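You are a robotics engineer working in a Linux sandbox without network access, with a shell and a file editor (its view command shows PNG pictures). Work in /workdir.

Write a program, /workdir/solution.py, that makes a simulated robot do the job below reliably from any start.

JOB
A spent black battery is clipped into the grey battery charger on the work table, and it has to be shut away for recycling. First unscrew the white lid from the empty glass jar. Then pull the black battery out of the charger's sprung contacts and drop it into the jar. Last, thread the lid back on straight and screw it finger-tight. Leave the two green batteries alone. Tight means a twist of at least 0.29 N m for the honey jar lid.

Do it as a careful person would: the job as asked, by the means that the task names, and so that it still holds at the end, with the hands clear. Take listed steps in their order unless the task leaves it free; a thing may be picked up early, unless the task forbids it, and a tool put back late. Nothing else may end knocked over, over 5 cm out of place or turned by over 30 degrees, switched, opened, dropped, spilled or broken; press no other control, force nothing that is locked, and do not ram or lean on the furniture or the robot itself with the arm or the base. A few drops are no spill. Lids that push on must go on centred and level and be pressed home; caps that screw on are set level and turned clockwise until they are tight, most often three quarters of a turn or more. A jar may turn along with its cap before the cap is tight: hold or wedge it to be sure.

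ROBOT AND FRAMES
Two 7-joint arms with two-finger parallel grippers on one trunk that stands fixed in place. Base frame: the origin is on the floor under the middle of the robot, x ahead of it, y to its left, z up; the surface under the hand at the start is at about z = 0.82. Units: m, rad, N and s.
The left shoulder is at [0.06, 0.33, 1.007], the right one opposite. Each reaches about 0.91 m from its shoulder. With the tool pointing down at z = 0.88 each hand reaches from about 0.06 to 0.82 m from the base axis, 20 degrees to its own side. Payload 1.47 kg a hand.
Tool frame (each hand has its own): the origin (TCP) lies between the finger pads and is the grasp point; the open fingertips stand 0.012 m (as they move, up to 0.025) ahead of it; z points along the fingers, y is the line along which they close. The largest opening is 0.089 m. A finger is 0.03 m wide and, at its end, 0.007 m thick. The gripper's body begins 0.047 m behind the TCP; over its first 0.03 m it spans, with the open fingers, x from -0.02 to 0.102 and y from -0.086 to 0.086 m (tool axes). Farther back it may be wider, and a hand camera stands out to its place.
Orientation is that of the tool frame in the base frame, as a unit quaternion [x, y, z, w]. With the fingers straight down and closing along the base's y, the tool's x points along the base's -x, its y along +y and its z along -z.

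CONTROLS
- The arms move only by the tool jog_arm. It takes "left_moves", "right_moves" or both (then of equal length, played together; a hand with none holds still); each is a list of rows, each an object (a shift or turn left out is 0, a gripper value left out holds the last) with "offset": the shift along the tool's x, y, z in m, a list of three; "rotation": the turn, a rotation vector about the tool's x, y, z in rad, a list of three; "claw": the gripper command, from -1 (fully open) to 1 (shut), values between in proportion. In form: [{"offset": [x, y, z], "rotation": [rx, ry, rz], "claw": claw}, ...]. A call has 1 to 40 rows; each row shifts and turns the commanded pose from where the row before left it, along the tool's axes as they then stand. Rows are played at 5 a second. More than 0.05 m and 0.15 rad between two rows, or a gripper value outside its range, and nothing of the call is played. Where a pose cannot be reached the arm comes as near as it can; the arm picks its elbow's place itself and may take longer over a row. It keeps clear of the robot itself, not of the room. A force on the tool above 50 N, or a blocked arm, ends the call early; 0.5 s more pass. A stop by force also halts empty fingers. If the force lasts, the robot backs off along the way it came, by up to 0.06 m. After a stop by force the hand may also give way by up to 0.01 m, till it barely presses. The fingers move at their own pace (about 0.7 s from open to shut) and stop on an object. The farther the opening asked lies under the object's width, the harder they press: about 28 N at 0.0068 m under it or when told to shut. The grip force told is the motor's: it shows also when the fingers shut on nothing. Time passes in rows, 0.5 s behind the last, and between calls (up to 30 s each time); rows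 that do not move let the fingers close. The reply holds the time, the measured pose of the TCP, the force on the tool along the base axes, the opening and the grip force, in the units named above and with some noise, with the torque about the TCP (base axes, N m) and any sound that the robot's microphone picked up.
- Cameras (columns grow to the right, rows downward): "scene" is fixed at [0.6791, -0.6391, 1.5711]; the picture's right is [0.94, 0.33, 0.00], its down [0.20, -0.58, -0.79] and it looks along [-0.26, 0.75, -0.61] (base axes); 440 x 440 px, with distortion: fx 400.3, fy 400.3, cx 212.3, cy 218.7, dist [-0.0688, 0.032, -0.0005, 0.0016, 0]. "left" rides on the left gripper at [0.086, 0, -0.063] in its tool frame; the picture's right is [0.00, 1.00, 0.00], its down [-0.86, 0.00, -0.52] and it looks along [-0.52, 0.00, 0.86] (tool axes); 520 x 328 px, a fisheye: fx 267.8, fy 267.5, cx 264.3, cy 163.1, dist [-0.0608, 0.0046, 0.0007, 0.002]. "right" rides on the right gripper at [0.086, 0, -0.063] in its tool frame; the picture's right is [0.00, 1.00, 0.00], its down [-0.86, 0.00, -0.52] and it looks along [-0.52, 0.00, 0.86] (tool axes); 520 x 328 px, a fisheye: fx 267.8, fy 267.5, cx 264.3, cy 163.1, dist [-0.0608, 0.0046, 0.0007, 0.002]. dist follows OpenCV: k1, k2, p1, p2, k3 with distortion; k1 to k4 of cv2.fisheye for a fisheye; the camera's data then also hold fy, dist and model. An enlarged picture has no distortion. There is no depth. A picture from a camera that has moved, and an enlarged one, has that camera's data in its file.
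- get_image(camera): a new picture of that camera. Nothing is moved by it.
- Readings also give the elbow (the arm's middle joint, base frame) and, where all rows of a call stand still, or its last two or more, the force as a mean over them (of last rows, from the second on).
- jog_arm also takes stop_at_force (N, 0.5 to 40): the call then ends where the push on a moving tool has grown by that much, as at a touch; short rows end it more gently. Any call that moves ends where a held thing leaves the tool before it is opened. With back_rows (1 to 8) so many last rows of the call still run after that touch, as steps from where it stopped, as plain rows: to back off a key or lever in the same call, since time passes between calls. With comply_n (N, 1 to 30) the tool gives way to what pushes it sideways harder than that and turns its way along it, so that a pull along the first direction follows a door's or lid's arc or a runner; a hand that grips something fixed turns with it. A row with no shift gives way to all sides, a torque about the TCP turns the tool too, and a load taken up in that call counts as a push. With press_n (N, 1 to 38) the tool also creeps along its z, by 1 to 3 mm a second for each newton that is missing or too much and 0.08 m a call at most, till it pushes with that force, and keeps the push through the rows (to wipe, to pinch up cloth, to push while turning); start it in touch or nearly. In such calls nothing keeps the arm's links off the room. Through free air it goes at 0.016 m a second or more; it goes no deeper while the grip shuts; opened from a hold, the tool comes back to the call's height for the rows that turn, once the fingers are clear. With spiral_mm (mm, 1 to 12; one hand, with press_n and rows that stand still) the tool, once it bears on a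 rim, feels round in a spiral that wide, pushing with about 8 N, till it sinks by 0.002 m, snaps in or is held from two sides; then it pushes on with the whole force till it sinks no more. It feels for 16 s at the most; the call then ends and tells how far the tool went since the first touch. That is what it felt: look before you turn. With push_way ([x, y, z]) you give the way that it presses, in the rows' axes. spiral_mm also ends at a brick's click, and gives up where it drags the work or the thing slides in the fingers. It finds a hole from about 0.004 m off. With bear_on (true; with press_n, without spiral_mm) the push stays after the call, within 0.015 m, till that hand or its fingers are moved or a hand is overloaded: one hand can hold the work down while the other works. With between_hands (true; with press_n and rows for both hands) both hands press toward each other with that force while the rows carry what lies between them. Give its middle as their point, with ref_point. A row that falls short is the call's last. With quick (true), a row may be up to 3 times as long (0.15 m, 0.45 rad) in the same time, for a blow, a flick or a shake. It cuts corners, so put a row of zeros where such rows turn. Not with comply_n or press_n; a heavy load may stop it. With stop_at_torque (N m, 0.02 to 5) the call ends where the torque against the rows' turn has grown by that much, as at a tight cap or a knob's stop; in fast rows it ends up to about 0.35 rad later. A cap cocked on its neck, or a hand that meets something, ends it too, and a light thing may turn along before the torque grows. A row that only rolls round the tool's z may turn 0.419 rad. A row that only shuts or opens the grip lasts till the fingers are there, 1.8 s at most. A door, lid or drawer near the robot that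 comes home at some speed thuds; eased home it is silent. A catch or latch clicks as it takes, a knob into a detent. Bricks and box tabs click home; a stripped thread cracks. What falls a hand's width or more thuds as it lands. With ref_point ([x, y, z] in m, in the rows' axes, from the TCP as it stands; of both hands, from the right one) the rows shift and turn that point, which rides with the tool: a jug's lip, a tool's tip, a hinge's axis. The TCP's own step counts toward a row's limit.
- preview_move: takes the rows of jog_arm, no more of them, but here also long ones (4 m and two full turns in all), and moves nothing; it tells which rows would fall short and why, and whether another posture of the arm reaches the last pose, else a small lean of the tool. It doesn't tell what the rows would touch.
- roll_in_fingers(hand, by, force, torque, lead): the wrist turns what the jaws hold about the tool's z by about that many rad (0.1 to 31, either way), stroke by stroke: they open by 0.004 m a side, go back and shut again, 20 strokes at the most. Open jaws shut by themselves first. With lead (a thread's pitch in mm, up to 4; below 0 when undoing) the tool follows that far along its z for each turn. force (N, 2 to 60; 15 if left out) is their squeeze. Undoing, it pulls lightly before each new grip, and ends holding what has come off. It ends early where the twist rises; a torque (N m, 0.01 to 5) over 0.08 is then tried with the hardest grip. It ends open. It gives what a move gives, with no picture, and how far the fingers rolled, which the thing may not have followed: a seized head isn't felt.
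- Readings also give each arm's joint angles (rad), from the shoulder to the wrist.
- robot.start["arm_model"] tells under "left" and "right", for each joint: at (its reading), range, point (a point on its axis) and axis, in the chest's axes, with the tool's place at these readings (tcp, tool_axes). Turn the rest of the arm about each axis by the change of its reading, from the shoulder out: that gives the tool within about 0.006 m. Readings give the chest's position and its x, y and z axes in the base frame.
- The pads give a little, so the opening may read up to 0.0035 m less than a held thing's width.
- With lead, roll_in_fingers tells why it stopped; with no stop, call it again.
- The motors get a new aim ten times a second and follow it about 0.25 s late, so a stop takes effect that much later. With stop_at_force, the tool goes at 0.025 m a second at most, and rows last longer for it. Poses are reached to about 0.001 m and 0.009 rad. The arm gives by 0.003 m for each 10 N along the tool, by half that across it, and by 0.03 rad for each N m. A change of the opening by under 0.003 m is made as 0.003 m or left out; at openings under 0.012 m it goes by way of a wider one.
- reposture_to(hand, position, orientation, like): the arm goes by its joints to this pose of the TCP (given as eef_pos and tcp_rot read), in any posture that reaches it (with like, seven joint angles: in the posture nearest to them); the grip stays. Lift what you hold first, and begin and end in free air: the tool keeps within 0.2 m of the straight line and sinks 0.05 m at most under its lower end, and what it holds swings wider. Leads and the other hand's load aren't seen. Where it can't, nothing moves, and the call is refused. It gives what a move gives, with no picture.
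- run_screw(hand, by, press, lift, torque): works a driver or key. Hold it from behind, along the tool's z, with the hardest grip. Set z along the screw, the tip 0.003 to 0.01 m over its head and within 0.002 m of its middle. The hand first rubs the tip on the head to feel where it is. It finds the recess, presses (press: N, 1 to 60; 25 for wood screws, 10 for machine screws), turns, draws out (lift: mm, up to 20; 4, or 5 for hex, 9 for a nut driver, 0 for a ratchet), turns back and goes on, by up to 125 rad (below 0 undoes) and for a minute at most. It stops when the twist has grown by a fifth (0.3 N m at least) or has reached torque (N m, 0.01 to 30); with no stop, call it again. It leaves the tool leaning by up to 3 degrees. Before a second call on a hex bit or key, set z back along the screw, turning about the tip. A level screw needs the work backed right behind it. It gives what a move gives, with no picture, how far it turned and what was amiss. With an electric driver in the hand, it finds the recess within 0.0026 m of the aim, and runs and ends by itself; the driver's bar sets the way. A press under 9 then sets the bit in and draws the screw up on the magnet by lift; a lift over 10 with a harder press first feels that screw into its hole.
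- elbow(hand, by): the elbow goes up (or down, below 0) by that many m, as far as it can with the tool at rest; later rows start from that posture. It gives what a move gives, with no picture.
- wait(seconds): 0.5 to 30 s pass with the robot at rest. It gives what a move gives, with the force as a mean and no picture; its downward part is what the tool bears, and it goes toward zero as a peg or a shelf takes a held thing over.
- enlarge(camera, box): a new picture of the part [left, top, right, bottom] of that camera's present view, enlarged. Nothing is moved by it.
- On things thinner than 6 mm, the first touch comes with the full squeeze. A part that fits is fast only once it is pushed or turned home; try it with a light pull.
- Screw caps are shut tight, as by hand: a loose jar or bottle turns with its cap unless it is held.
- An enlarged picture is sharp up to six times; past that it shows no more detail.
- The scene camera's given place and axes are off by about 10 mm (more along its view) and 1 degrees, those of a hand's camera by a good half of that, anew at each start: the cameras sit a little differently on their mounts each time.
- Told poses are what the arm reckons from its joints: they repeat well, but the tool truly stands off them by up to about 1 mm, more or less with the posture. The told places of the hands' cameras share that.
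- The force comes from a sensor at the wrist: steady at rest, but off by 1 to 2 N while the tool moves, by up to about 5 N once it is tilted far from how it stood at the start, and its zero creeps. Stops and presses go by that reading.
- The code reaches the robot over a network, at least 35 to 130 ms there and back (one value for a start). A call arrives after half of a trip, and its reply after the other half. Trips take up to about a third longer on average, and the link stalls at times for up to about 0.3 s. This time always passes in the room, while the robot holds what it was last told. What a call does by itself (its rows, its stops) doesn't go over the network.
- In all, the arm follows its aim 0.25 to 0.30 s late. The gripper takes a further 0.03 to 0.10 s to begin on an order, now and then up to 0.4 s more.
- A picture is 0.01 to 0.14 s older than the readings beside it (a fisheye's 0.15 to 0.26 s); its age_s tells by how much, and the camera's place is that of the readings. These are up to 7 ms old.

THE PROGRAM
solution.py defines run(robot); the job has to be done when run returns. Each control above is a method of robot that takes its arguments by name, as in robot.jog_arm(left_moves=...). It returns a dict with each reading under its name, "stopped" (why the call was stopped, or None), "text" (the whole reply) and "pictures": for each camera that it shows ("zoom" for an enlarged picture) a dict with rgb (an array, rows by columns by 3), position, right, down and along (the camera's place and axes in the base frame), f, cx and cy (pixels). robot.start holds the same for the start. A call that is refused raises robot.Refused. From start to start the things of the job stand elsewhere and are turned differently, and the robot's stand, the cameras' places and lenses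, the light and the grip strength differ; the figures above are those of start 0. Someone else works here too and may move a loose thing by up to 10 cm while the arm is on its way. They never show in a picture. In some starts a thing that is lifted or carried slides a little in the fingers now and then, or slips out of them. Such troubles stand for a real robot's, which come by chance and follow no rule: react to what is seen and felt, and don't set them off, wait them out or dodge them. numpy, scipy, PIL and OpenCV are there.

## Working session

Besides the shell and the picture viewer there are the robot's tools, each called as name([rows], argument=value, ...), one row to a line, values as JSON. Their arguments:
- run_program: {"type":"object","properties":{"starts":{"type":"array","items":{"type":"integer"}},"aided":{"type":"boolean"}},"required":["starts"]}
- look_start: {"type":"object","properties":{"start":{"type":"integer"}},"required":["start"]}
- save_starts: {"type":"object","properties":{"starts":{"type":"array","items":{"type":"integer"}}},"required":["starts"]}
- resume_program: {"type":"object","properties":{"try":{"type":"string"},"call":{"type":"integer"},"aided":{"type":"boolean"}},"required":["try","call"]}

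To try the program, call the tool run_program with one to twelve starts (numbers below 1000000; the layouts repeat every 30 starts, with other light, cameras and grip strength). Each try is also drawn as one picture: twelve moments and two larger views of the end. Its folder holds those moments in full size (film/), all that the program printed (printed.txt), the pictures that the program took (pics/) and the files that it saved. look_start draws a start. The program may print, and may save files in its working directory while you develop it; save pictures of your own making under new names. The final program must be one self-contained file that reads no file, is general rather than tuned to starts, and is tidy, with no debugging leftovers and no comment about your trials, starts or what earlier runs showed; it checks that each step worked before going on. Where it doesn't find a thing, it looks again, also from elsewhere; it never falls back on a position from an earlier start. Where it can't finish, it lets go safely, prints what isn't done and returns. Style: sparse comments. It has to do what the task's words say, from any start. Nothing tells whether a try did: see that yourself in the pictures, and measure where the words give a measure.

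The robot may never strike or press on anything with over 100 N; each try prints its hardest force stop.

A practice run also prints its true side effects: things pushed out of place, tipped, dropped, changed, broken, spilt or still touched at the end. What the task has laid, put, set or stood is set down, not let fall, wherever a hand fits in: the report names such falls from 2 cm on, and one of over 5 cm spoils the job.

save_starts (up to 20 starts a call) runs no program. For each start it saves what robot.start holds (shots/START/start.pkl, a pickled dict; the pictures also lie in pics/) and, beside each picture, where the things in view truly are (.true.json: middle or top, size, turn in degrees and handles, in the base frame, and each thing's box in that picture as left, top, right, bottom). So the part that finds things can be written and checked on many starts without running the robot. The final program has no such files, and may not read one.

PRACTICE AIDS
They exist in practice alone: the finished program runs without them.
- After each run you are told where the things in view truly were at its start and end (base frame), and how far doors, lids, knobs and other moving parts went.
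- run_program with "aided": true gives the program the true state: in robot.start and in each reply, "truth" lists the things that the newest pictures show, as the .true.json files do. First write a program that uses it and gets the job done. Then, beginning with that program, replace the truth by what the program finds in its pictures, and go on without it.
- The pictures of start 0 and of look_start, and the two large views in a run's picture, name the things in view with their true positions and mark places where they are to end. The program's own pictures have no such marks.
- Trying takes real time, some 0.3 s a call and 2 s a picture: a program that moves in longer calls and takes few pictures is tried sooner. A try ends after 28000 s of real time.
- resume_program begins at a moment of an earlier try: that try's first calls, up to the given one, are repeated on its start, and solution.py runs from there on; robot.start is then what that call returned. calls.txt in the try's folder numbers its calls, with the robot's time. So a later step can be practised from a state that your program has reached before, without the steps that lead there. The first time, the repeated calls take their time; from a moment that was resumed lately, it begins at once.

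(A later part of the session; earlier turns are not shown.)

run_program(starts=[220,221,222,223,224,225,226,227,228,229])

```text
start 220: the program ran to its end; ended at 342 s after 334 calls; force stops 0; side effects: none; picture: runs/034_start220/film.png
truly, at the start (base frame, m): honey jar middle [0.337, -0.121, 0.874], turned -58.0 degrees; alkaline battery middle [0.765, 0.08, 0.853], turned 90.0 degrees; honey jar lid middle [0.337, -0.121, 0.924], turned -58.0 degrees; rechargeable battery middle [0.529, 0.05, 0.827], turned -91.0 degrees; expired library card middle [0.55, 0.16, 0.82], turned -100.0 degrees; rechargeable battery middle [0.574, 0.05, 0.827], turned -98.0 degrees
truly, at the end (base frame, m): honey jar middle [0.338, -0.121, 0.874], turned -57.0 degrees; alkaline battery middle [0.347, -0.117, 0.831], turned 119.0 degrees; honey jar lid middle [0.338, -0.121, 0.924], turned -7.0 degrees; coin middle [0.572, -0.47, 0.821], turned -173.0 degrees; permit form middle [0.6, 0.31, 0.82], its own corners [[0.49, 0.377, 0.82], [0.5, 0.229, 0.82], [0.71, 0.244, 0.82], [0.699, 0.391, 0.82]], 100% lying open; coin middle [0.565, -0.529, 0.821], turned 120.0 degrees; mobile phone middle [0.63, -0.35, 0.824], turned -100.0 degrees; coin middle [0.643, -0.469, 0.821], turned 28.0 degrees; coin middle [0.578, -0.58, 0.821], turned 53.0 degrees; expired library card middle [0.55, 0.16, 0.82], turned -100.0 degrees; coloured pencil middle [0.633, -0.25, 0.824], turned 178.0 degrees; coloured pencil middle [0.633, -0.21, 0.824], turned 179.0 degrees; coin middle [0.66, -0.511, 0.821], turned -39.0 degrees; card shredder power switch middle [0.79, 0.326, 1.012], slid to 0.0 (shut 0.0, open 0.012); coloured pencil middle [0.633, -0.17,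 0.824], turned 179.0 degrees; coin middle [0.647, -0.58, 0.821], turned -106.0 degrees
truly, parts that move: card shredder power switch slides from 0 (shut) to 12 (open) mm: 0 at the start, 0 to 0 on the way, 0 at the end; test bay sprung contact slides from 0 (shut) to 5 (open) mm: -0 at the start, -0 to -0 on the way, -0 at the end; battery tester test button slides from 0 (shut) to 3 (open) mm: -0 at the start, -0 to -0 on the way, -0 at the end; front charging bay sprung contact slides from 0 (shut) to 5 (open) mm: -0 at the start, -0 to -0 on the way, -0 at the end; back charging bay sprung contact slides from 0 (shut) to 5 (open) mm: -0 at the start, -0 to -0 on the way, -0 at the end; shredder bin slides from 0 (shut) to 100 (open) mm: 0 at the start, 0 to 0 on the way, 0 at the end; sharpener shavings drawer slides from 0 (shut) to 45 (open) mm: -0 at the start, -0 to -0 on the way, -0 at the end
The battery is shut in the jar.

start 221: the program ran to its end; ended at 396 s after 369 calls; force stops 0; side effects: none; picture: runs/034_start221/film.png
truly, at the start (base frame, m): honey jar middle [0.29, 0.03, 0.874], turned -78.0 degrees; alkaline battery middle [0.765, 0.03, 0.853], turned 90.0 degrees; honey jar lid middle [0.29, 0.03, 0.924], turned -78.0 degrees; expired library card middle [0.55, 0.11, 0.82], turned -100.0 degrees; rechargeable battery middle [0.529, 0.0, 0.827], turned -91.0 degrees; permit form middle [0.6, 0.26, 0.82], its own corners [[0.49, 0.326, 0.82], [0.5, 0.179, 0.82], [0.71, 0.194, 0.82], [0.7, 0.341, 0.82]], 100% lying open; rechargeable battery middle [0.574, 0.0, 0.827], turned -98.0 degrees
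truly, at the end (base frame, m): honey jar middle [0.29, 0.031, 0.874], turned -79.0 degrees; alkaline battery middle [0.285, 0.018, 0.848], turned 79.0 degrees; coin middle [0.572, -0.52, 0.821], turned -173.0 degrees; mobile phone middle [0.63, -0.4, 0.824], turned -100.0 degrees; permit form middle [0.6, 0.26, 0.82], its own corners [[0.49, 0.326, 0.82], [0.5, 0.179, 0.82], [0.71, 0.194, 0.82], [0.7, 0.341, 0.82]], 100% lying open; coloured pencil middle [0.633, -0.3, 0.824], turned 178.0 degrees; coin middle [0.565, -0.579, 0.821], turned 120.0 degrees; honey jar lid middle [0.29, 0.031, 0.924], turned -62.0 degrees; coloured pencil middle [0.633, -0.26, 0.824], turned 179.0 degrees; coin middle [0.643, -0.519, 0.821], turned 28.0 degrees; coloured pencil middle [0.633, -0.22, 0.824], turned 179.0 degrees; coin middle [0.578, -0.63, 0.821], turned 53.0 degrees; expired library card middle [0.55, 0.11, 0.82], turned -100.0 degrees; card shredder power switch middle [0.79, 0.276, 1.012], slid to 0.0 (shut 0.0, open 0.012); coin middle [0.66, -0.561, 0.821], turned -39.0 degrees
truly, parts that move: card shredder power switch slides from 0 (shut) to 12 (open) mm: 0 at the start, 0 to 0 on the way, 0 at the end; test bay sprung contact slides from 0 (shut) to 5 (open) mm: -0 at the start, -0 to -0 on the way, -0 at the end; battery tester test button slides from 0 (shut) to 3 (open) mm: -0 at the start, -0 to -0 on the way, -0 at the end; front charging bay sprung contact slides from 0 (shut) to 5 (open) mm: -0 at the start, -0 to -0 on the way, -0 at the end; back charging bay sprung contact slides from 0 (shut) to 5 (open) mm: -0 at the start, -0 to -0 on the way, -0 at the end; shredder bin slides from 0 (shut) to 100 (open) mm: 0 at the start, 0 to 0 on the way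, 0 at the end
The battery is shut in the jar.

start 222: the program ran to its end; ended at 360 s after 327 calls; force stops 0; side effects: none; picture: runs/034_start222/film.png
truly, at the start (base frame, m): honey jar middle [0.348, -0.063, 0.874], turned -93.0 degrees; alkaline battery middle [0.715, 0.03, 0.853], turned 90.0 degrees; honey jar lid middle [0.348, -0.063, 0.924], turned -93.0 degrees; expired library card middle [0.5, 0.11, 0.82], turned -100.0 degrees; rechargeable battery middle [0.479, 0.0, 0.827], turned -91.0 degrees; rechargeable battery middle [0.524, 0.0, 0.827], turned -98.0 degrees; expired pool card middle [0.61, 0.11, 0.82], turned -82.0 degrees; permit form middle [0.55, 0.26, 0.82], its own corners [[0.44, 0.326, 0.82], [0.45, 0.179, 0.82], [0.66, 0.194, 0.82], [0.65, 0.341, 0.82]], 100% lying open; test bay sprung contact middle [0.585, -0.086, 0.851], slid to -0.0 (shut 0.0, open 0.005); card shredder power switch middle [0.74, 0.276, 1.012], slid to 0.0 (shut 0.0, open 0.012); battery tester test button middle [0.625, -0.11, 0.847], slid to -0.0 (shut 0.0, open 0.003); coloured pencil middle [0.583, -0.22, 0.824], turned 179.0 degrees; battery tester middle [0.62, -0.11, 0.838], turned -90.0 degrees
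truly, at the end (base frame, m): honey jar middle [0.347, -0.063, 0.874], turned -93.0 degrees; alkaline battery middle [0.346, -0.066, 0.831], turned -179.0 degrees; mobile phone middle [0.58, -0.4, 0.824], turned -100.0 degrees; coin middle [0.522, -0.52, 0.821], turned -173.0 degrees; permit form middle [0.55, 0.26, 0.82], its own corners [[0.44, 0.326, 0.82], [0.45, 0.179, 0.82], [0.66, 0.194, 0.82], [0.65, 0.341, 0.82]], 100% lying open; coloured pencil middle [0.583, -0.3, 0.824], turned 178.0 degrees; honey jar lid middle [0.347, -0.063, 0.924], turned -82.0 degrees; coloured pencil middle [0.583, -0.26, 0.824], turned 179.0 degrees; coin middle [0.515, -0.579, 0.821], turned 120.0 degrees; coin middle [0.593, -0.519, 0.821], turned 28.0 degrees; coloured pencil middle [0.583, -0.22, 0.824], turned 179.0 degrees; card shredder power switch middle [0.74, 0.276, 1.012], slid to 0.0 (shut 0.0, open 0.012); coin middle [0.528, -0.63, 0.821], turned 53.0 degrees; coin middle [0.61, -0.561, 0.821], turned -39.0 degrees; expired library card middle [0.5, 0.11, 0.82], turned -100.0 degrees; copier lid middle [0.741, 0.559, 0.994], turned to -0.0 degrees (shut 0.0, open 88.0)
truly, parts that move: test bay sprung contact slides from 0 (shut) to 5 (open) mm: -0 at the start, -0 to -0 on the way, -0 at the end; card shredder power switch slides from 0 (shut) to 12 (open) mm: 0 at the start, 0 to 0 on the way, 0 at the end; battery tester test button slides from 0 (shut) to 3 (open) mm: -0 at the start, -0 to -0 on the way, -0 at the end; copier lid turns from 0 (shut) to 88 (open) degrees: -0 at the start, -0 to -0 on the way, -0 at the end; front charging bay sprung contact slides from 0 (shut) to 5 (open) mm: -0 at the start, -0 to -0 on the way, -0 at the end; back charging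 bay sprung contact slides from 0 (shut) to 5 (open) mm: -0 at the start, -0 to -0 on the way, -0 at the end; shredder bin slides from 0 (shut) to 100 (open) mm: 0 at the start, 0 to 0 on the way, 0 at the end; sharpener shavings drawer slides from 0 (shut) to 45 (open) mm: -0 at the start, -0 to -0 on the way, -0 at the end
The battery is shut in the jar.

start 223: the program ran to its end; ended at 469 s after 420 calls; force stops 0; side effects: none; picture: runs/034_start223/film.png
truly, at the start (base frame, m): honey jar middle [0.304, 0.118, 0.874], turned 144.0 degrees; alkaline battery middle [0.765, 0.08, 0.853], turned 90.0 degrees; honey jar lid middle [0.304, 0.118, 0.924], turned 144.0 degrees; rechargeable battery middle [0.529, 0.05, 0.827], turned -91.0 degrees; rechargeable battery middle [0.574, 0.05, 0.827], turned -98.0 degrees; battery tester test button middle [0.675, -0.06, 0.847], slid to -0.0 (shut 0.0, open 0.003); coloured pencil middle [0.633, -0.17, 0.824], turned 179.0 degrees
truly, at the end (base frame, m): honey jar middle [0.305, 0.118, 0.874], turned 146.0 degrees; alkaline battery middle [0.313, 0.106, 0.848], turned 104.0 degrees; honey jar lid middle [0.305, 0.118, 0.924], turned 146.0 degrees; coin middle [0.572, -0.47, 0.821], turned -173.0 degrees; coin middle [0.565, -0.529, 0.821], turned 120.0 degrees; permit form middle [0.6, 0.31, 0.82], its own corners [[0.49, 0.376, 0.82], [0.5, 0.229, 0.82], [0.71, 0.244, 0.82], [0.7, 0.391, 0.82]], 100% lying open; mobile phone middle [0.63, -0.35, 0.824], turned -100.0 degrees; coin middle [0.643, -0.469, 0.821], turned 28.0 degrees; coin middle [0.578, -0.58, 0.821], turned 53.0 degrees; expired library card middle [0.55, 0.16, 0.82], turned -100.0 degrees; coloured pencil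 middle [0.633, -0.25, 0.824], turned 178.0 degrees; coloured pencil middle [0.633, -0.21, 0.824], turned 179.0 degrees; coin middle [0.66, -0.511, 0.821], turned -39.0 degrees; card shredder power switch middle [0.79, 0.326, 1.012], slid to 0.0 (shut 0.0, open 0.012); coloured pencil middle [0.633, -0.17, 0.824], turned 179.0 degrees; coin middle [0.647, -0.58, 0.821], turned -106.0 degrees
truly, parts that move: battery tester test button slides from 0 (shut) to 3 (open) mm: -0 at the start, -0 to -0 on the way, -0 at the end; card shredder power switch slides from 0 (shut) to 12 (open) mm: 0 at the start, 0 to 0 on the way, 0 at the end; test bay sprung contact slides from 0 (shut) to 5 (open) mm: -0 at the start, -0 to -0 on the way, -0 at the end; front charging bay sprung contact slides from 0 (shut) to 5 (open) mm: -0 at the start, -0 to -0 on the way, -0 at the end; back charging bay sprung contact slides from 0 (shut) to 5 (open) mm: -0 at the start, -0 to -0 on the way, -0 at the end; shredder bin slides from 0 (shut) to 100 (open) mm: 0 at the start, 0 to 0 on the way, 0 at the end; sharpener shavings drawer slides from 0 (shut) to 45 (open) mm: -0 at the start, -0 to -0 on the way, -0 at the end
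The battery is shut in the jar.

start 224: the program ran to its end; ended at 379 s after 340 calls; force stops 0; side effects: none; picture: runs/034_start224/film.png
truly, at the start (base frame, m): honey jar middle [0.341, -0.138, 0.874], turned 88.0 degrees; alkaline battery middle [0.715, 0.13, 0.853], turned 90.0 degrees; honey jar lid middle [0.341, -0.138, 0.924], turned 88.0 degrees; rechargeable battery middle [0.479, 0.1, 0.827], turned -91.0 degrees; coloured pencil middle [0.583, -0.2, 0.824], turned 178.0 degrees; coloured pencil middle [0.583, -0.16, 0.824], turned 179.0 degrees; coloured pencil middle [0.583, -0.12, 0.824], turned 179.0 degrees; rechargeable battery middle [0.524, 0.1, 0.827], turned -98.0 degrees; mobile phone middle [0.58, -0.3, 0.824], turned -100.0 degrees; expired library card middle [0.5, 0.21, 0.82], turned -100.0 degrees; coin middle [0.522, -0.42, 0.821], turned -173.0 degrees; battery tester test button middle [0.625, -0.01, 0.847], slid to -0.0 (shut 0.0, open 0.003)
truly, at the end (base frame, m): honey jar middle [0.341, -0.138, 0.874], turned 88.0 degrees; alkaline battery middle [0.341, -0.138, 0.831], turned 83.0 degrees; honey jar lid middle [0.341, -0.138, 0.924], turned 138.0 degrees; coin middle [0.522, -0.42, 0.821], turned -173.0 degrees; coin middle [0.515, -0.479, 0.821], turned 120.0 degrees; permit form middle [0.55, 0.36, 0.82], its own corners [[0.44, 0.427, 0.82], [0.45, 0.279, 0.82], [0.66, 0.294, 0.82], [0.649, 0.441, 0.82]], 100% lying open; coin middle [0.528, -0.53, 0.821], turned 53.0 degrees; mobile phone middle [0.58, -0.3, 0.824], turned -100.0 degrees; expired library card middle [0.5, 0.21, 0.82], turned -100.0 degrees; coin middle [0.593, -0.419, 0.821], turned 28.0 degrees; card shredder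 power switch middle [0.74, 0.376, 1.012], slid to 0.0 (shut 0.0, open 0.012); coin middle [0.61, -0.461, 0.821], turned -39.0 degrees; coin middle [0.597, -0.53, 0.821], turned -106.0 degrees; coloured pencil middle [0.583, -0.2, 0.824], turned 178.0 degrees; tea mug middle [0.541, -0.634, 0.866], turned 120.0 degrees; rechargeable battery middle [0.479, 0.1, 0.827], turned -91.0 degrees
truly, parts that move: battery tester test button slides from 0 (shut) to 3 (open) mm: -0 at the start, -0 to -0 on the way, -0 at the end; card shredder power switch slides from 0 (shut) to 12 (open) mm: 0 at the start, 0 to 0 on the way, 0 at the end; test bay sprung contact slides from 0 (shut) to 5 (open) mm: -0 at the start, -0 to -0 on the way, -0 at the end; front charging bay sprung contact slides from 0 (shut) to 5 (open) mm: -0 at the start, -0 to -0 on the way, -0 at the end; back charging bay sprung contact slides from 0 (shut) to 5 (open) mm: -0 at the start, -0 to -0 on the way, -0 at the end; sharpener shavings drawer slides from 0 (shut) to 45 (open) mm: -0 at the start, -0 to -0 on the way, -0 at the end; shredder bin slides from 0 (shut) to 100 (open) mm: 0 at the start, 0 to 0 on the way, 0 at the end
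The battery is shut in the jar.

start 225: the program ran to its end; ended at 365 s after 332 calls; force stops 0; side effects: none; picture: runs/034_start225/film.png
truly, at the start (base frame, m): honey jar middle [0.391, -0.185, 0.874], turned 36.0 degrees; alkaline battery middle [0.765, 0.08, 0.853], turned 90.0 degrees; honey jar lid middle [0.391, -0.185, 0.924], turned 36.0 degrees
truly, at the end (base frame, m): honey jar middle [0.392, -0.186, 0.874], turned 34.0 degrees; alkaline battery middle [0.387, -0.181, 0.831], turned 70.0 degrees; honey jar lid middle [0.392, -0.186, 0.924], turned 88.0 degrees; coin middle [0.572, -0.47, 0.821], turned -173.0 degrees; coin middle [0.565, -0.529, 0.821], turned 120.0 degrees; permit form middle [0.6, 0.31, 0.82], its own corners [[0.49, 0.377, 0.82], [0.5, 0.229, 0.82], [0.71, 0.244, 0.82], [0.699, 0.391, 0.82]], 100% lying open; mobile phone middle [0.63, -0.35, 0.824], turned -100.0 degrees; coin middle [0.643, -0.469, 0.821], turned 28.0 degrees; coin middle [0.578, -0.58, 0.821], turned 53.0 degrees; coloured pencil middle [0.633, -0.25, 0.824], turned 178.0 degrees; expired library card middle [0.55, 0.16, 0.82], turned -100.0 degrees; coloured pencil middle [0.633, -0.21, 0.824], turned 179.0 degrees; coin middle [0.66, -0.511, 0.821], turned -39.0 degrees; card shredder power switch middle [0.79, 0.326, 1.012], slid to 0.0 (shut 0.0, open 0.012); coloured pencil middle [0.633, -0.17, 0.824], turned 179.0 degrees; coin middle [0.647, -0.58, 0.821], turned -106.0 degrees
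truly, parts that move: card shredder power switch slides from 0 (shut) to 12 (open) mm: 0 at the start, 0 to 0 on the way, 0 at the end; battery tester test button slides from 0 (shut) to 3 (open) mm: -0 at the start, -0 to -0 on the way, -0 at the end; test bay sprung contact slides from 0 (shut) to 5 (open) mm: -0 at the start, -0 to -0 on the way, -0 at the end; front charging bay sprung contact slides from 0 (shut) to 5 (open) mm: -0 at the start, -0 to -0 on the way, -0 at the end; back charging bay sprung contact slides from 0 (shut) to 5 (open) mm: -0 at the start, -0 to -0 on the way, -0 at the end; shredder bin slides from 0 (shut) to 100 (open) mm: 0 at the start, 0 to 0 on the way, 0 at the end; sharpener shavings drawer slides from 0 (shut) to 45 (open) mm: -0 at the start, -0 to -0 on the way, -0 at the end
The battery is shut in the jar.

start 226: the program ran to its end; ended at 347 s after 333 calls; force stops 0; side effects: none; picture: runs/034_start226/film.png
truly, at the start (base frame, m): honey jar middle [0.343, -0.122, 0.874], turned 46.0 degrees; alkaline battery middle [0.765, 0.08, 0.853], turned 90.0 degrees; honey jar lid middle [0.343, -0.122, 0.924], turned 46.0 degrees; rechargeable battery middle [0.529, 0.05, 0.827], turned -91.0 degrees
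truly, at the end (base frame, m): honey jar middle [0.346, -0.123, 0.874], turned 48.0 degrees; alkaline battery middle [0.34, -0.121, 0.831], turned 61.0 degrees; honey jar lid middle [0.346, -0.123, 0.924], turned 101.0 degrees; coin middle [0.572, -0.47, 0.821], turned -173.0 degrees; coin middle [0.565, -0.529, 0.821], turned 120.0 degrees; permit form middle [0.6, 0.31, 0.82], its own corners [[0.49, 0.377, 0.82], [0.5, 0.229, 0.82], [0.71, 0.244, 0.82], [0.699, 0.391, 0.82]], 100% lying open; mobile phone middle [0.63, -0.35, 0.824], turned -100.0 degrees; coin middle [0.643, -0.469, 0.821], turned 28.0 degrees; coin middle [0.578, -0.58, 0.821], turned 53.0 degrees; coloured pencil middle [0.633, -0.25, 0.824], turned 178.0 degrees; expired library card middle [0.55, 0.16, 0.82], turned -100.0 degrees; coloured pencil middle [0.633, -0.21, 0.824], turned 179.0 degrees; coin middle [0.66, -0.511, 0.821], turned -39.0 degrees; card shredder power switch middle [0.79, 0.326, 1.012], slid to 0.0 (shut 0.0, open 0.012); coloured pencil middle [0.633, -0.17, 0.824], turned 179.0 degrees; coin middle [0.647, -0.58, 0.821], turned -106.0 degrees
truly, parts that move: card shredder power switch slides from 0 (shut) to 12 (open) mm: 0 at the start, 0 to 0 on the way, 0 at the end; battery tester test button slides from 0 (shut) to 3 (open) mm: -0 at the start, -0 to -0 on the way, -0 at the end; test bay sprung contact slides from 0 (shut) to 5 (open) mm: -0 at the start, -0 to -0 on the way, -0 at the end; front charging bay sprung contact slides from 0 (shut) to 5 (open) mm: -0 at the start, -0 to -0 on the way, -0 at the end; back charging bay sprung contact slides from 0 (shut) to 5 (open) mm: -0 at the start, -0 to -0 on the way, -0 at the end; shredder bin slides from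 0 (shut) to 100 (open) mm: 0 at the start, 0 to 0 on the way, 0 at the end
The battery is shut in the jar.

start 227: the program ran to its end; ended at 348 s after 328 calls; force stops 0; side effects: none; picture: runs/034_start227/film.png
truly, at the start (base frame, m): honey jar middle [0.367, -0.063, 0.874], turned 163.0 degrees; alkaline battery middle [0.815, 0.08, 0.853], turned 90.0 degrees; honey jar lid middle [0.367, -0.063, 0.924], turned 163.0 degrees; rechargeable battery middle [0.579, 0.05, 0.827], turned -91.0 degrees; expired library card middle [0.6, 0.16, 0.82], turned -100.0 degrees; rechargeable battery middle [0.624, 0.05, 0.827], turned -98.0 degrees
truly, at the end (base frame, m): honey jar middle [0.366, -0.062, 0.874], turned 162.0 degrees; alkaline battery middle [0.362, -0.075, 0.848], turned 71.0 degrees; honey jar lid middle [0.366, -0.062, 0.924], turned -178.0 degrees; coin middle [0.622, -0.47, 0.821], turned -173.0 degrees; coin middle [0.615, -0.529, 0.821], turned 120.0 degrees; permit form middle [0.65, 0.31, 0.82], its own corners [[0.54, 0.377, 0.82], [0.55, 0.229, 0.82], [0.76, 0.244, 0.82], [0.749, 0.391, 0.82]], 100% lying open; mobile phone middle [0.68, -0.35, 0.824], turned -100.0 degrees; expired library card middle [0.6, 0.16, 0.82], turned -100.0 degrees; coin middle [0.628, -0.58, 0.821], turned 53.0 degrees; coin middle [0.693, -0.469, 0.821], turned 28.0 degrees; coloured pencil middle [0.683, -0.25, 0.824], turned 178.0 degrees
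truly, parts that move: test bay sprung contact slides from 0 (shut) to 5 (open) mm: -0 at the start, -0 to -0 on the way, -0 at the end; battery tester test button slides from 0 (shut) to 3 (open) mm: -0 at the start, -0 to -0 on the way, -0 at the end; front charging bay sprung contact slides from 0 (shut) to 5 (open) mm: -0 at the start, -0 to -0 on the way, -0 at the end; back charging bay sprung contact slides from 0 (shut) to 5 (open) mm: -0 at the start, -0 to -0 on the way, -0 at the end; card shredder power switch slides from 0 (shut) to 12 (open) mm: 0 at the start, 0 to 0 on the way, 0 at the end; shredder bin slides from 0 (shut) to 100 (open) mm: 0 at the start, 0 to 0 on the way, 0 at the end; sharpener shavings drawer slides from 0 (shut) to 45 (open) mm: -0 at the start, -0 to -0 on the way, -0 at the end
The battery is shut in the jar.

start 228: the program ran to its end; ended at 461 s after 436 calls; force stops 0; side effects: none; picture: runs/034_start228/film.png
truly, at the start (base frame, m): honey jar middle [0.534, -0.101, 0.874], turned 102.0 degrees; alkaline battery middle [0.765, 0.08, 0.853], turned 90.0 degrees; honey jar lid middle [0.534, -0.101, 0.924], turned 102.0 degrees; rechargeable battery middle [0.529, 0.05, 0.827], turned -91.0 degrees; rechargeable battery middle [0.574, 0.05, 0.827], turned -98.0 degrees; expired library card middle [0.55, 0.16, 0.82], turned -100.0 degrees; coloured pencil middle [0.633, -0.21, 0.824], turned 179.0 degrees; coloured pencil middle [0.633, -0.17, 0.824], turned 179.0 degrees; coloured pencil middle [0.633, -0.25, 0.824], turned 178.0 degrees
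truly, at the end (base frame, m): honey jar middle [0.535, -0.1, 0.874], turned 102.0 degrees; alkaline battery middle [0.531, -0.114, 0.848], turned 70.0 degrees; coin middle [0.572, -0.47, 0.821], turned -173.0 degrees; honey jar lid middle [0.535, -0.1, 0.924], turned 109.0 degrees; coin middle [0.565, -0.529, 0.821], turned 120.0 degrees; permit form middle [0.6, 0.31, 0.82], its own corners [[0.49, 0.377, 0.82], [0.5, 0.229, 0.82], [0.71, 0.244, 0.82], [0.699, 0.391, 0.82]], 100% lying open; mobile phone middle [0.63, -0.35, 0.824], turned -100.0 degrees; coin middle [0.643, -0.469, 0.821], turned 28.0 degrees; coin middle [0.578, -0.58, 0.821], turned 53.0 degrees; coloured pencil middle [0.633, -0.25, 0.824], turned 178.0 degrees; expired library card middle [0.55, 0.16, 0.82], turned -100.0 degrees; coloured pencil middle [0.633, -0.21, 0.824], turned 179.0 degrees; coin middle [0.66, -0.511, 0.821], turned -39.0 degrees; card shredder power switch middle [0.79, 0.326, 1.012], slid to 0.0 (shut 0.0, open 0.012); coloured pencil middle [0.633, -0.17, 0.824], turned 179.0 degrees; coin middle [0.647, -0.58, 0.821], turned -106.0 degrees
truly, parts that move: card shredder power switch slides from 0 (shut) to 12 (open) mm: 0 at the start, 0 to 0 on the way, 0 at the end; battery tester test button slides from 0 (shut) to 3 (open) mm: -0 at the start, -0 to -0 on the way, -0 at the end; test bay sprung contact slides from 0 (shut) to 5 (open) mm: -0 at the start, -0 to -0 on the way, -0 at the end; sharpener shavings drawer slides from 0 (shut) to 45 (open) mm: -0 at the start, -0 to -0 on the way, -0 at the end; back charging bay sprung contact slides from 0 (shut) to 5 (open) mm: -0 at the start, -0 to -0 on the way, -0 at the end; front charging bay sprung contact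 slides from 0 (shut) to 5 (open) mm: -0 at the start, -0 to -0 on the way, -0 at the end; shredder bin slides from 0 (shut) to 100 (open) mm: 0 at the start, 0 to 0 on the way, 0 at the end
Trouble: the left hand lost what it held
Trouble: the left hand lost what it held
The battery is shut in the jar.

start 229: the program ran to its end; ended at 359 s after 342 calls; force stops 0; side effects: none; picture: runs/034_start229/film.png
truly, at the start (base frame, m): honey jar middle [0.241, -0.074, 0.874], turned 133.0 degrees; alkaline battery middle [0.715, 0.08, 0.853], turned 90.0 degrees; honey jar lid middle [0.241, -0.074, 0.924], turned 133.0 degrees; rechargeable battery middle [0.479, 0.05, 0.827], turned -91.0 degrees; expired library card middle [0.5, 0.16, 0.82], turned -100.0 degrees; rechargeable battery middle [0.524, 0.05, 0.827], turned -98.0 degrees; test bay sprung contact middle [0.585, -0.036, 0.851], slid to -0.0 (shut 0.0, open 0.005); coloured pencil middle [0.583, -0.17, 0.824], turned 179.0 degrees; coloured pencil middle [0.583, -0.21, 0.824], turned 179.0 degrees
truly, at the end (base frame, m): honey jar middle [0.242, -0.074, 0.874], turned 133.0 degrees; alkaline battery middle [0.243, -0.074, 0.831], turned 53.0 degrees; coin middle [0.522, -0.47, 0.821], turned -173.0 degrees; permit form middle [0.55, 0.31, 0.82], its own corners [[0.44, 0.377, 0.82], [0.45, 0.229, 0.82], [0.66, 0.244, 0.82], [0.649, 0.391, 0.82]], 100% lying open; mobile phone middle [0.58, -0.35, 0.824], turned -100.0 degrees; coin middle [0.515, -0.529, 0.821], turned 120.0 degrees; coin middle [0.593, -0.469, 0.821], turned 28.0 degrees; coloured pencil middle [0.583, -0.25, 0.824], turned 178.0 degrees; honey jar lid middle [0.242, -0.074, 0.924], turned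 152.0 degrees; coin middle [0.528, -0.58, 0.821], turned 53.0 degrees; card shredder power switch middle [0.74, 0.326, 1.012], slid to 0.0 (shut 0.0, open 0.012); expired library card middle [0.5, 0.16, 0.82], turned -100.0 degrees; coin middle [0.61, -0.511, 0.821], turned -39.0 degrees; coloured pencil middle [0.583, -0.21, 0.824], turned 179.0 degrees; coloured pencil middle [0.583, -0.17, 0.824], turned 179.0 degrees; coin middle [0.597, -0.58, 0.821], turned -106.0 degrees
truly, parts that move: test bay sprung contact slides from 0 (shut) to 5 (open) mm: -0 at the start, -0 to -0 on the way, -0 at the end; card shredder power switch slides from 0 (shut) to 12 (open) mm: 0 at the start, 0 to 0 on the way, 0 at the end; battery tester test button slides from 0 (shut) to 3 (open) mm: -0 at the start, -0 to -0 on the way, -0 at the end; front charging bay sprung contact slides from 0 (shut) to 5 (open) mm: -0 at the start, -0 to -0 on the way, -0 at the end; back charging bay sprung contact slides from 0 (shut) to 5 (open) mm: -0 at the start, -0 to -0 on the way, -0 at the end; shredder bin slides from 0 (shut) to 100 (open) mm: 0 at the start, 0 to 0 on the way, 0 at the end; sharpener shavings drawer slides from 0 (shut) to 45 (open) mm: -0 at the start, -0 to -0 on the way, -0 at the end
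The battery is shut in the jar.
```

View /workdir/runs/034_start228/film.png

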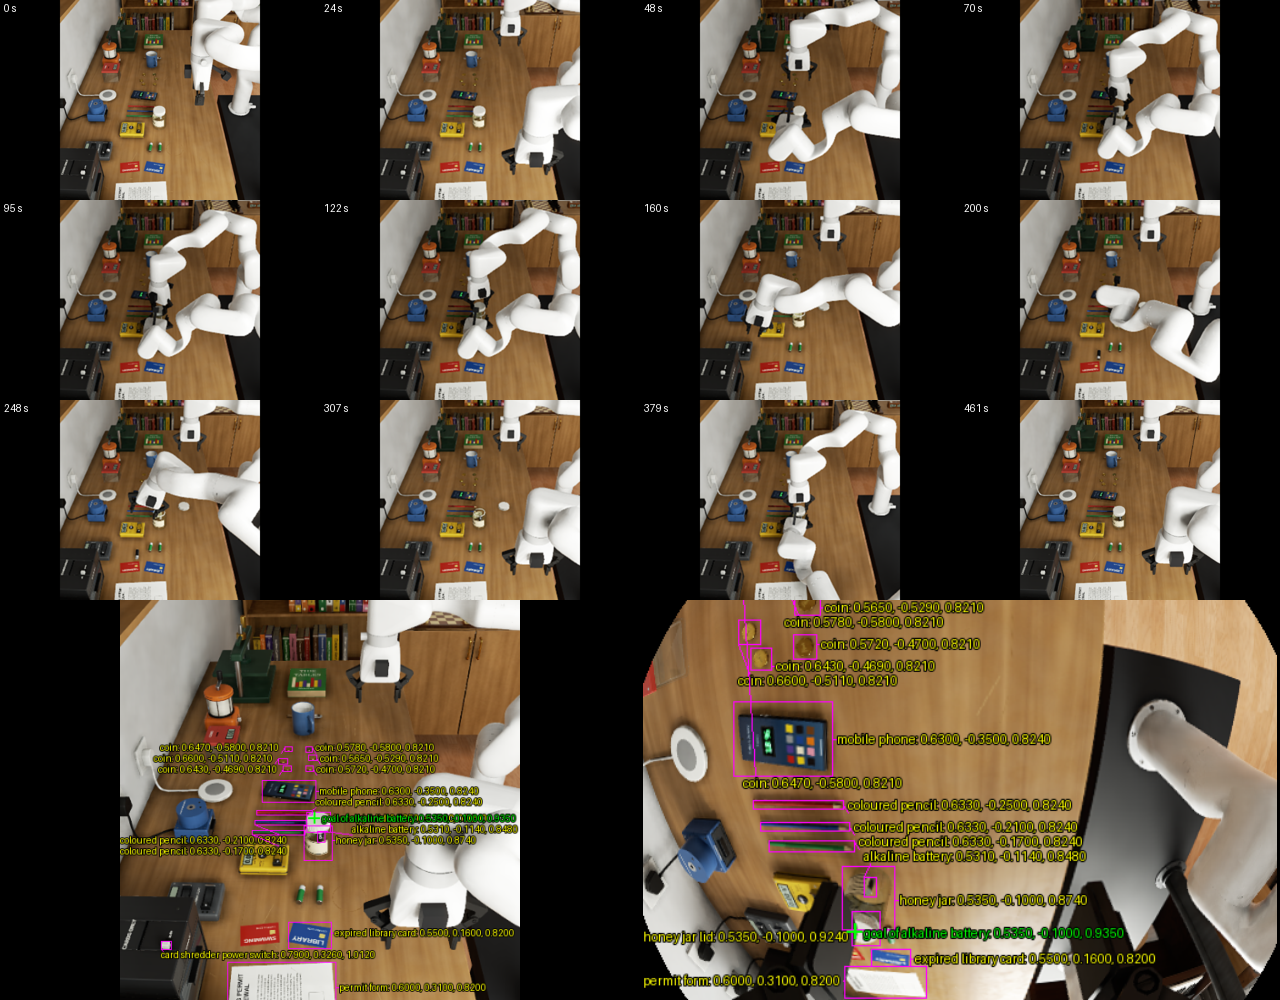

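```bash
cd /workdir && md5sum solution.py runs/033_start210/solution.py runs/034_start229/solution.py; grep -cE "truth|pickle|open\(['\"]" solution.py; grep -E "^(import|from)" solution.py; grep -l Trouble runs/03[34]_start*/printed.txt
```

```text
37de84e34b1adf91b640204732c503a0  solution.py
37de84e34b1adf91b640204732c503a0  runs/033_start210/solution.py
37de84e34b1adf91b640204732c503a0  runs/034_start229/solution.py
0
import copy
import itertools
import cv2
import numpy as np
from scipy.optimize import least_squares
from scipy.spatial.transform import Rotation
runs/033_start210/printed.txt
runs/034_start228/printed.txt
```

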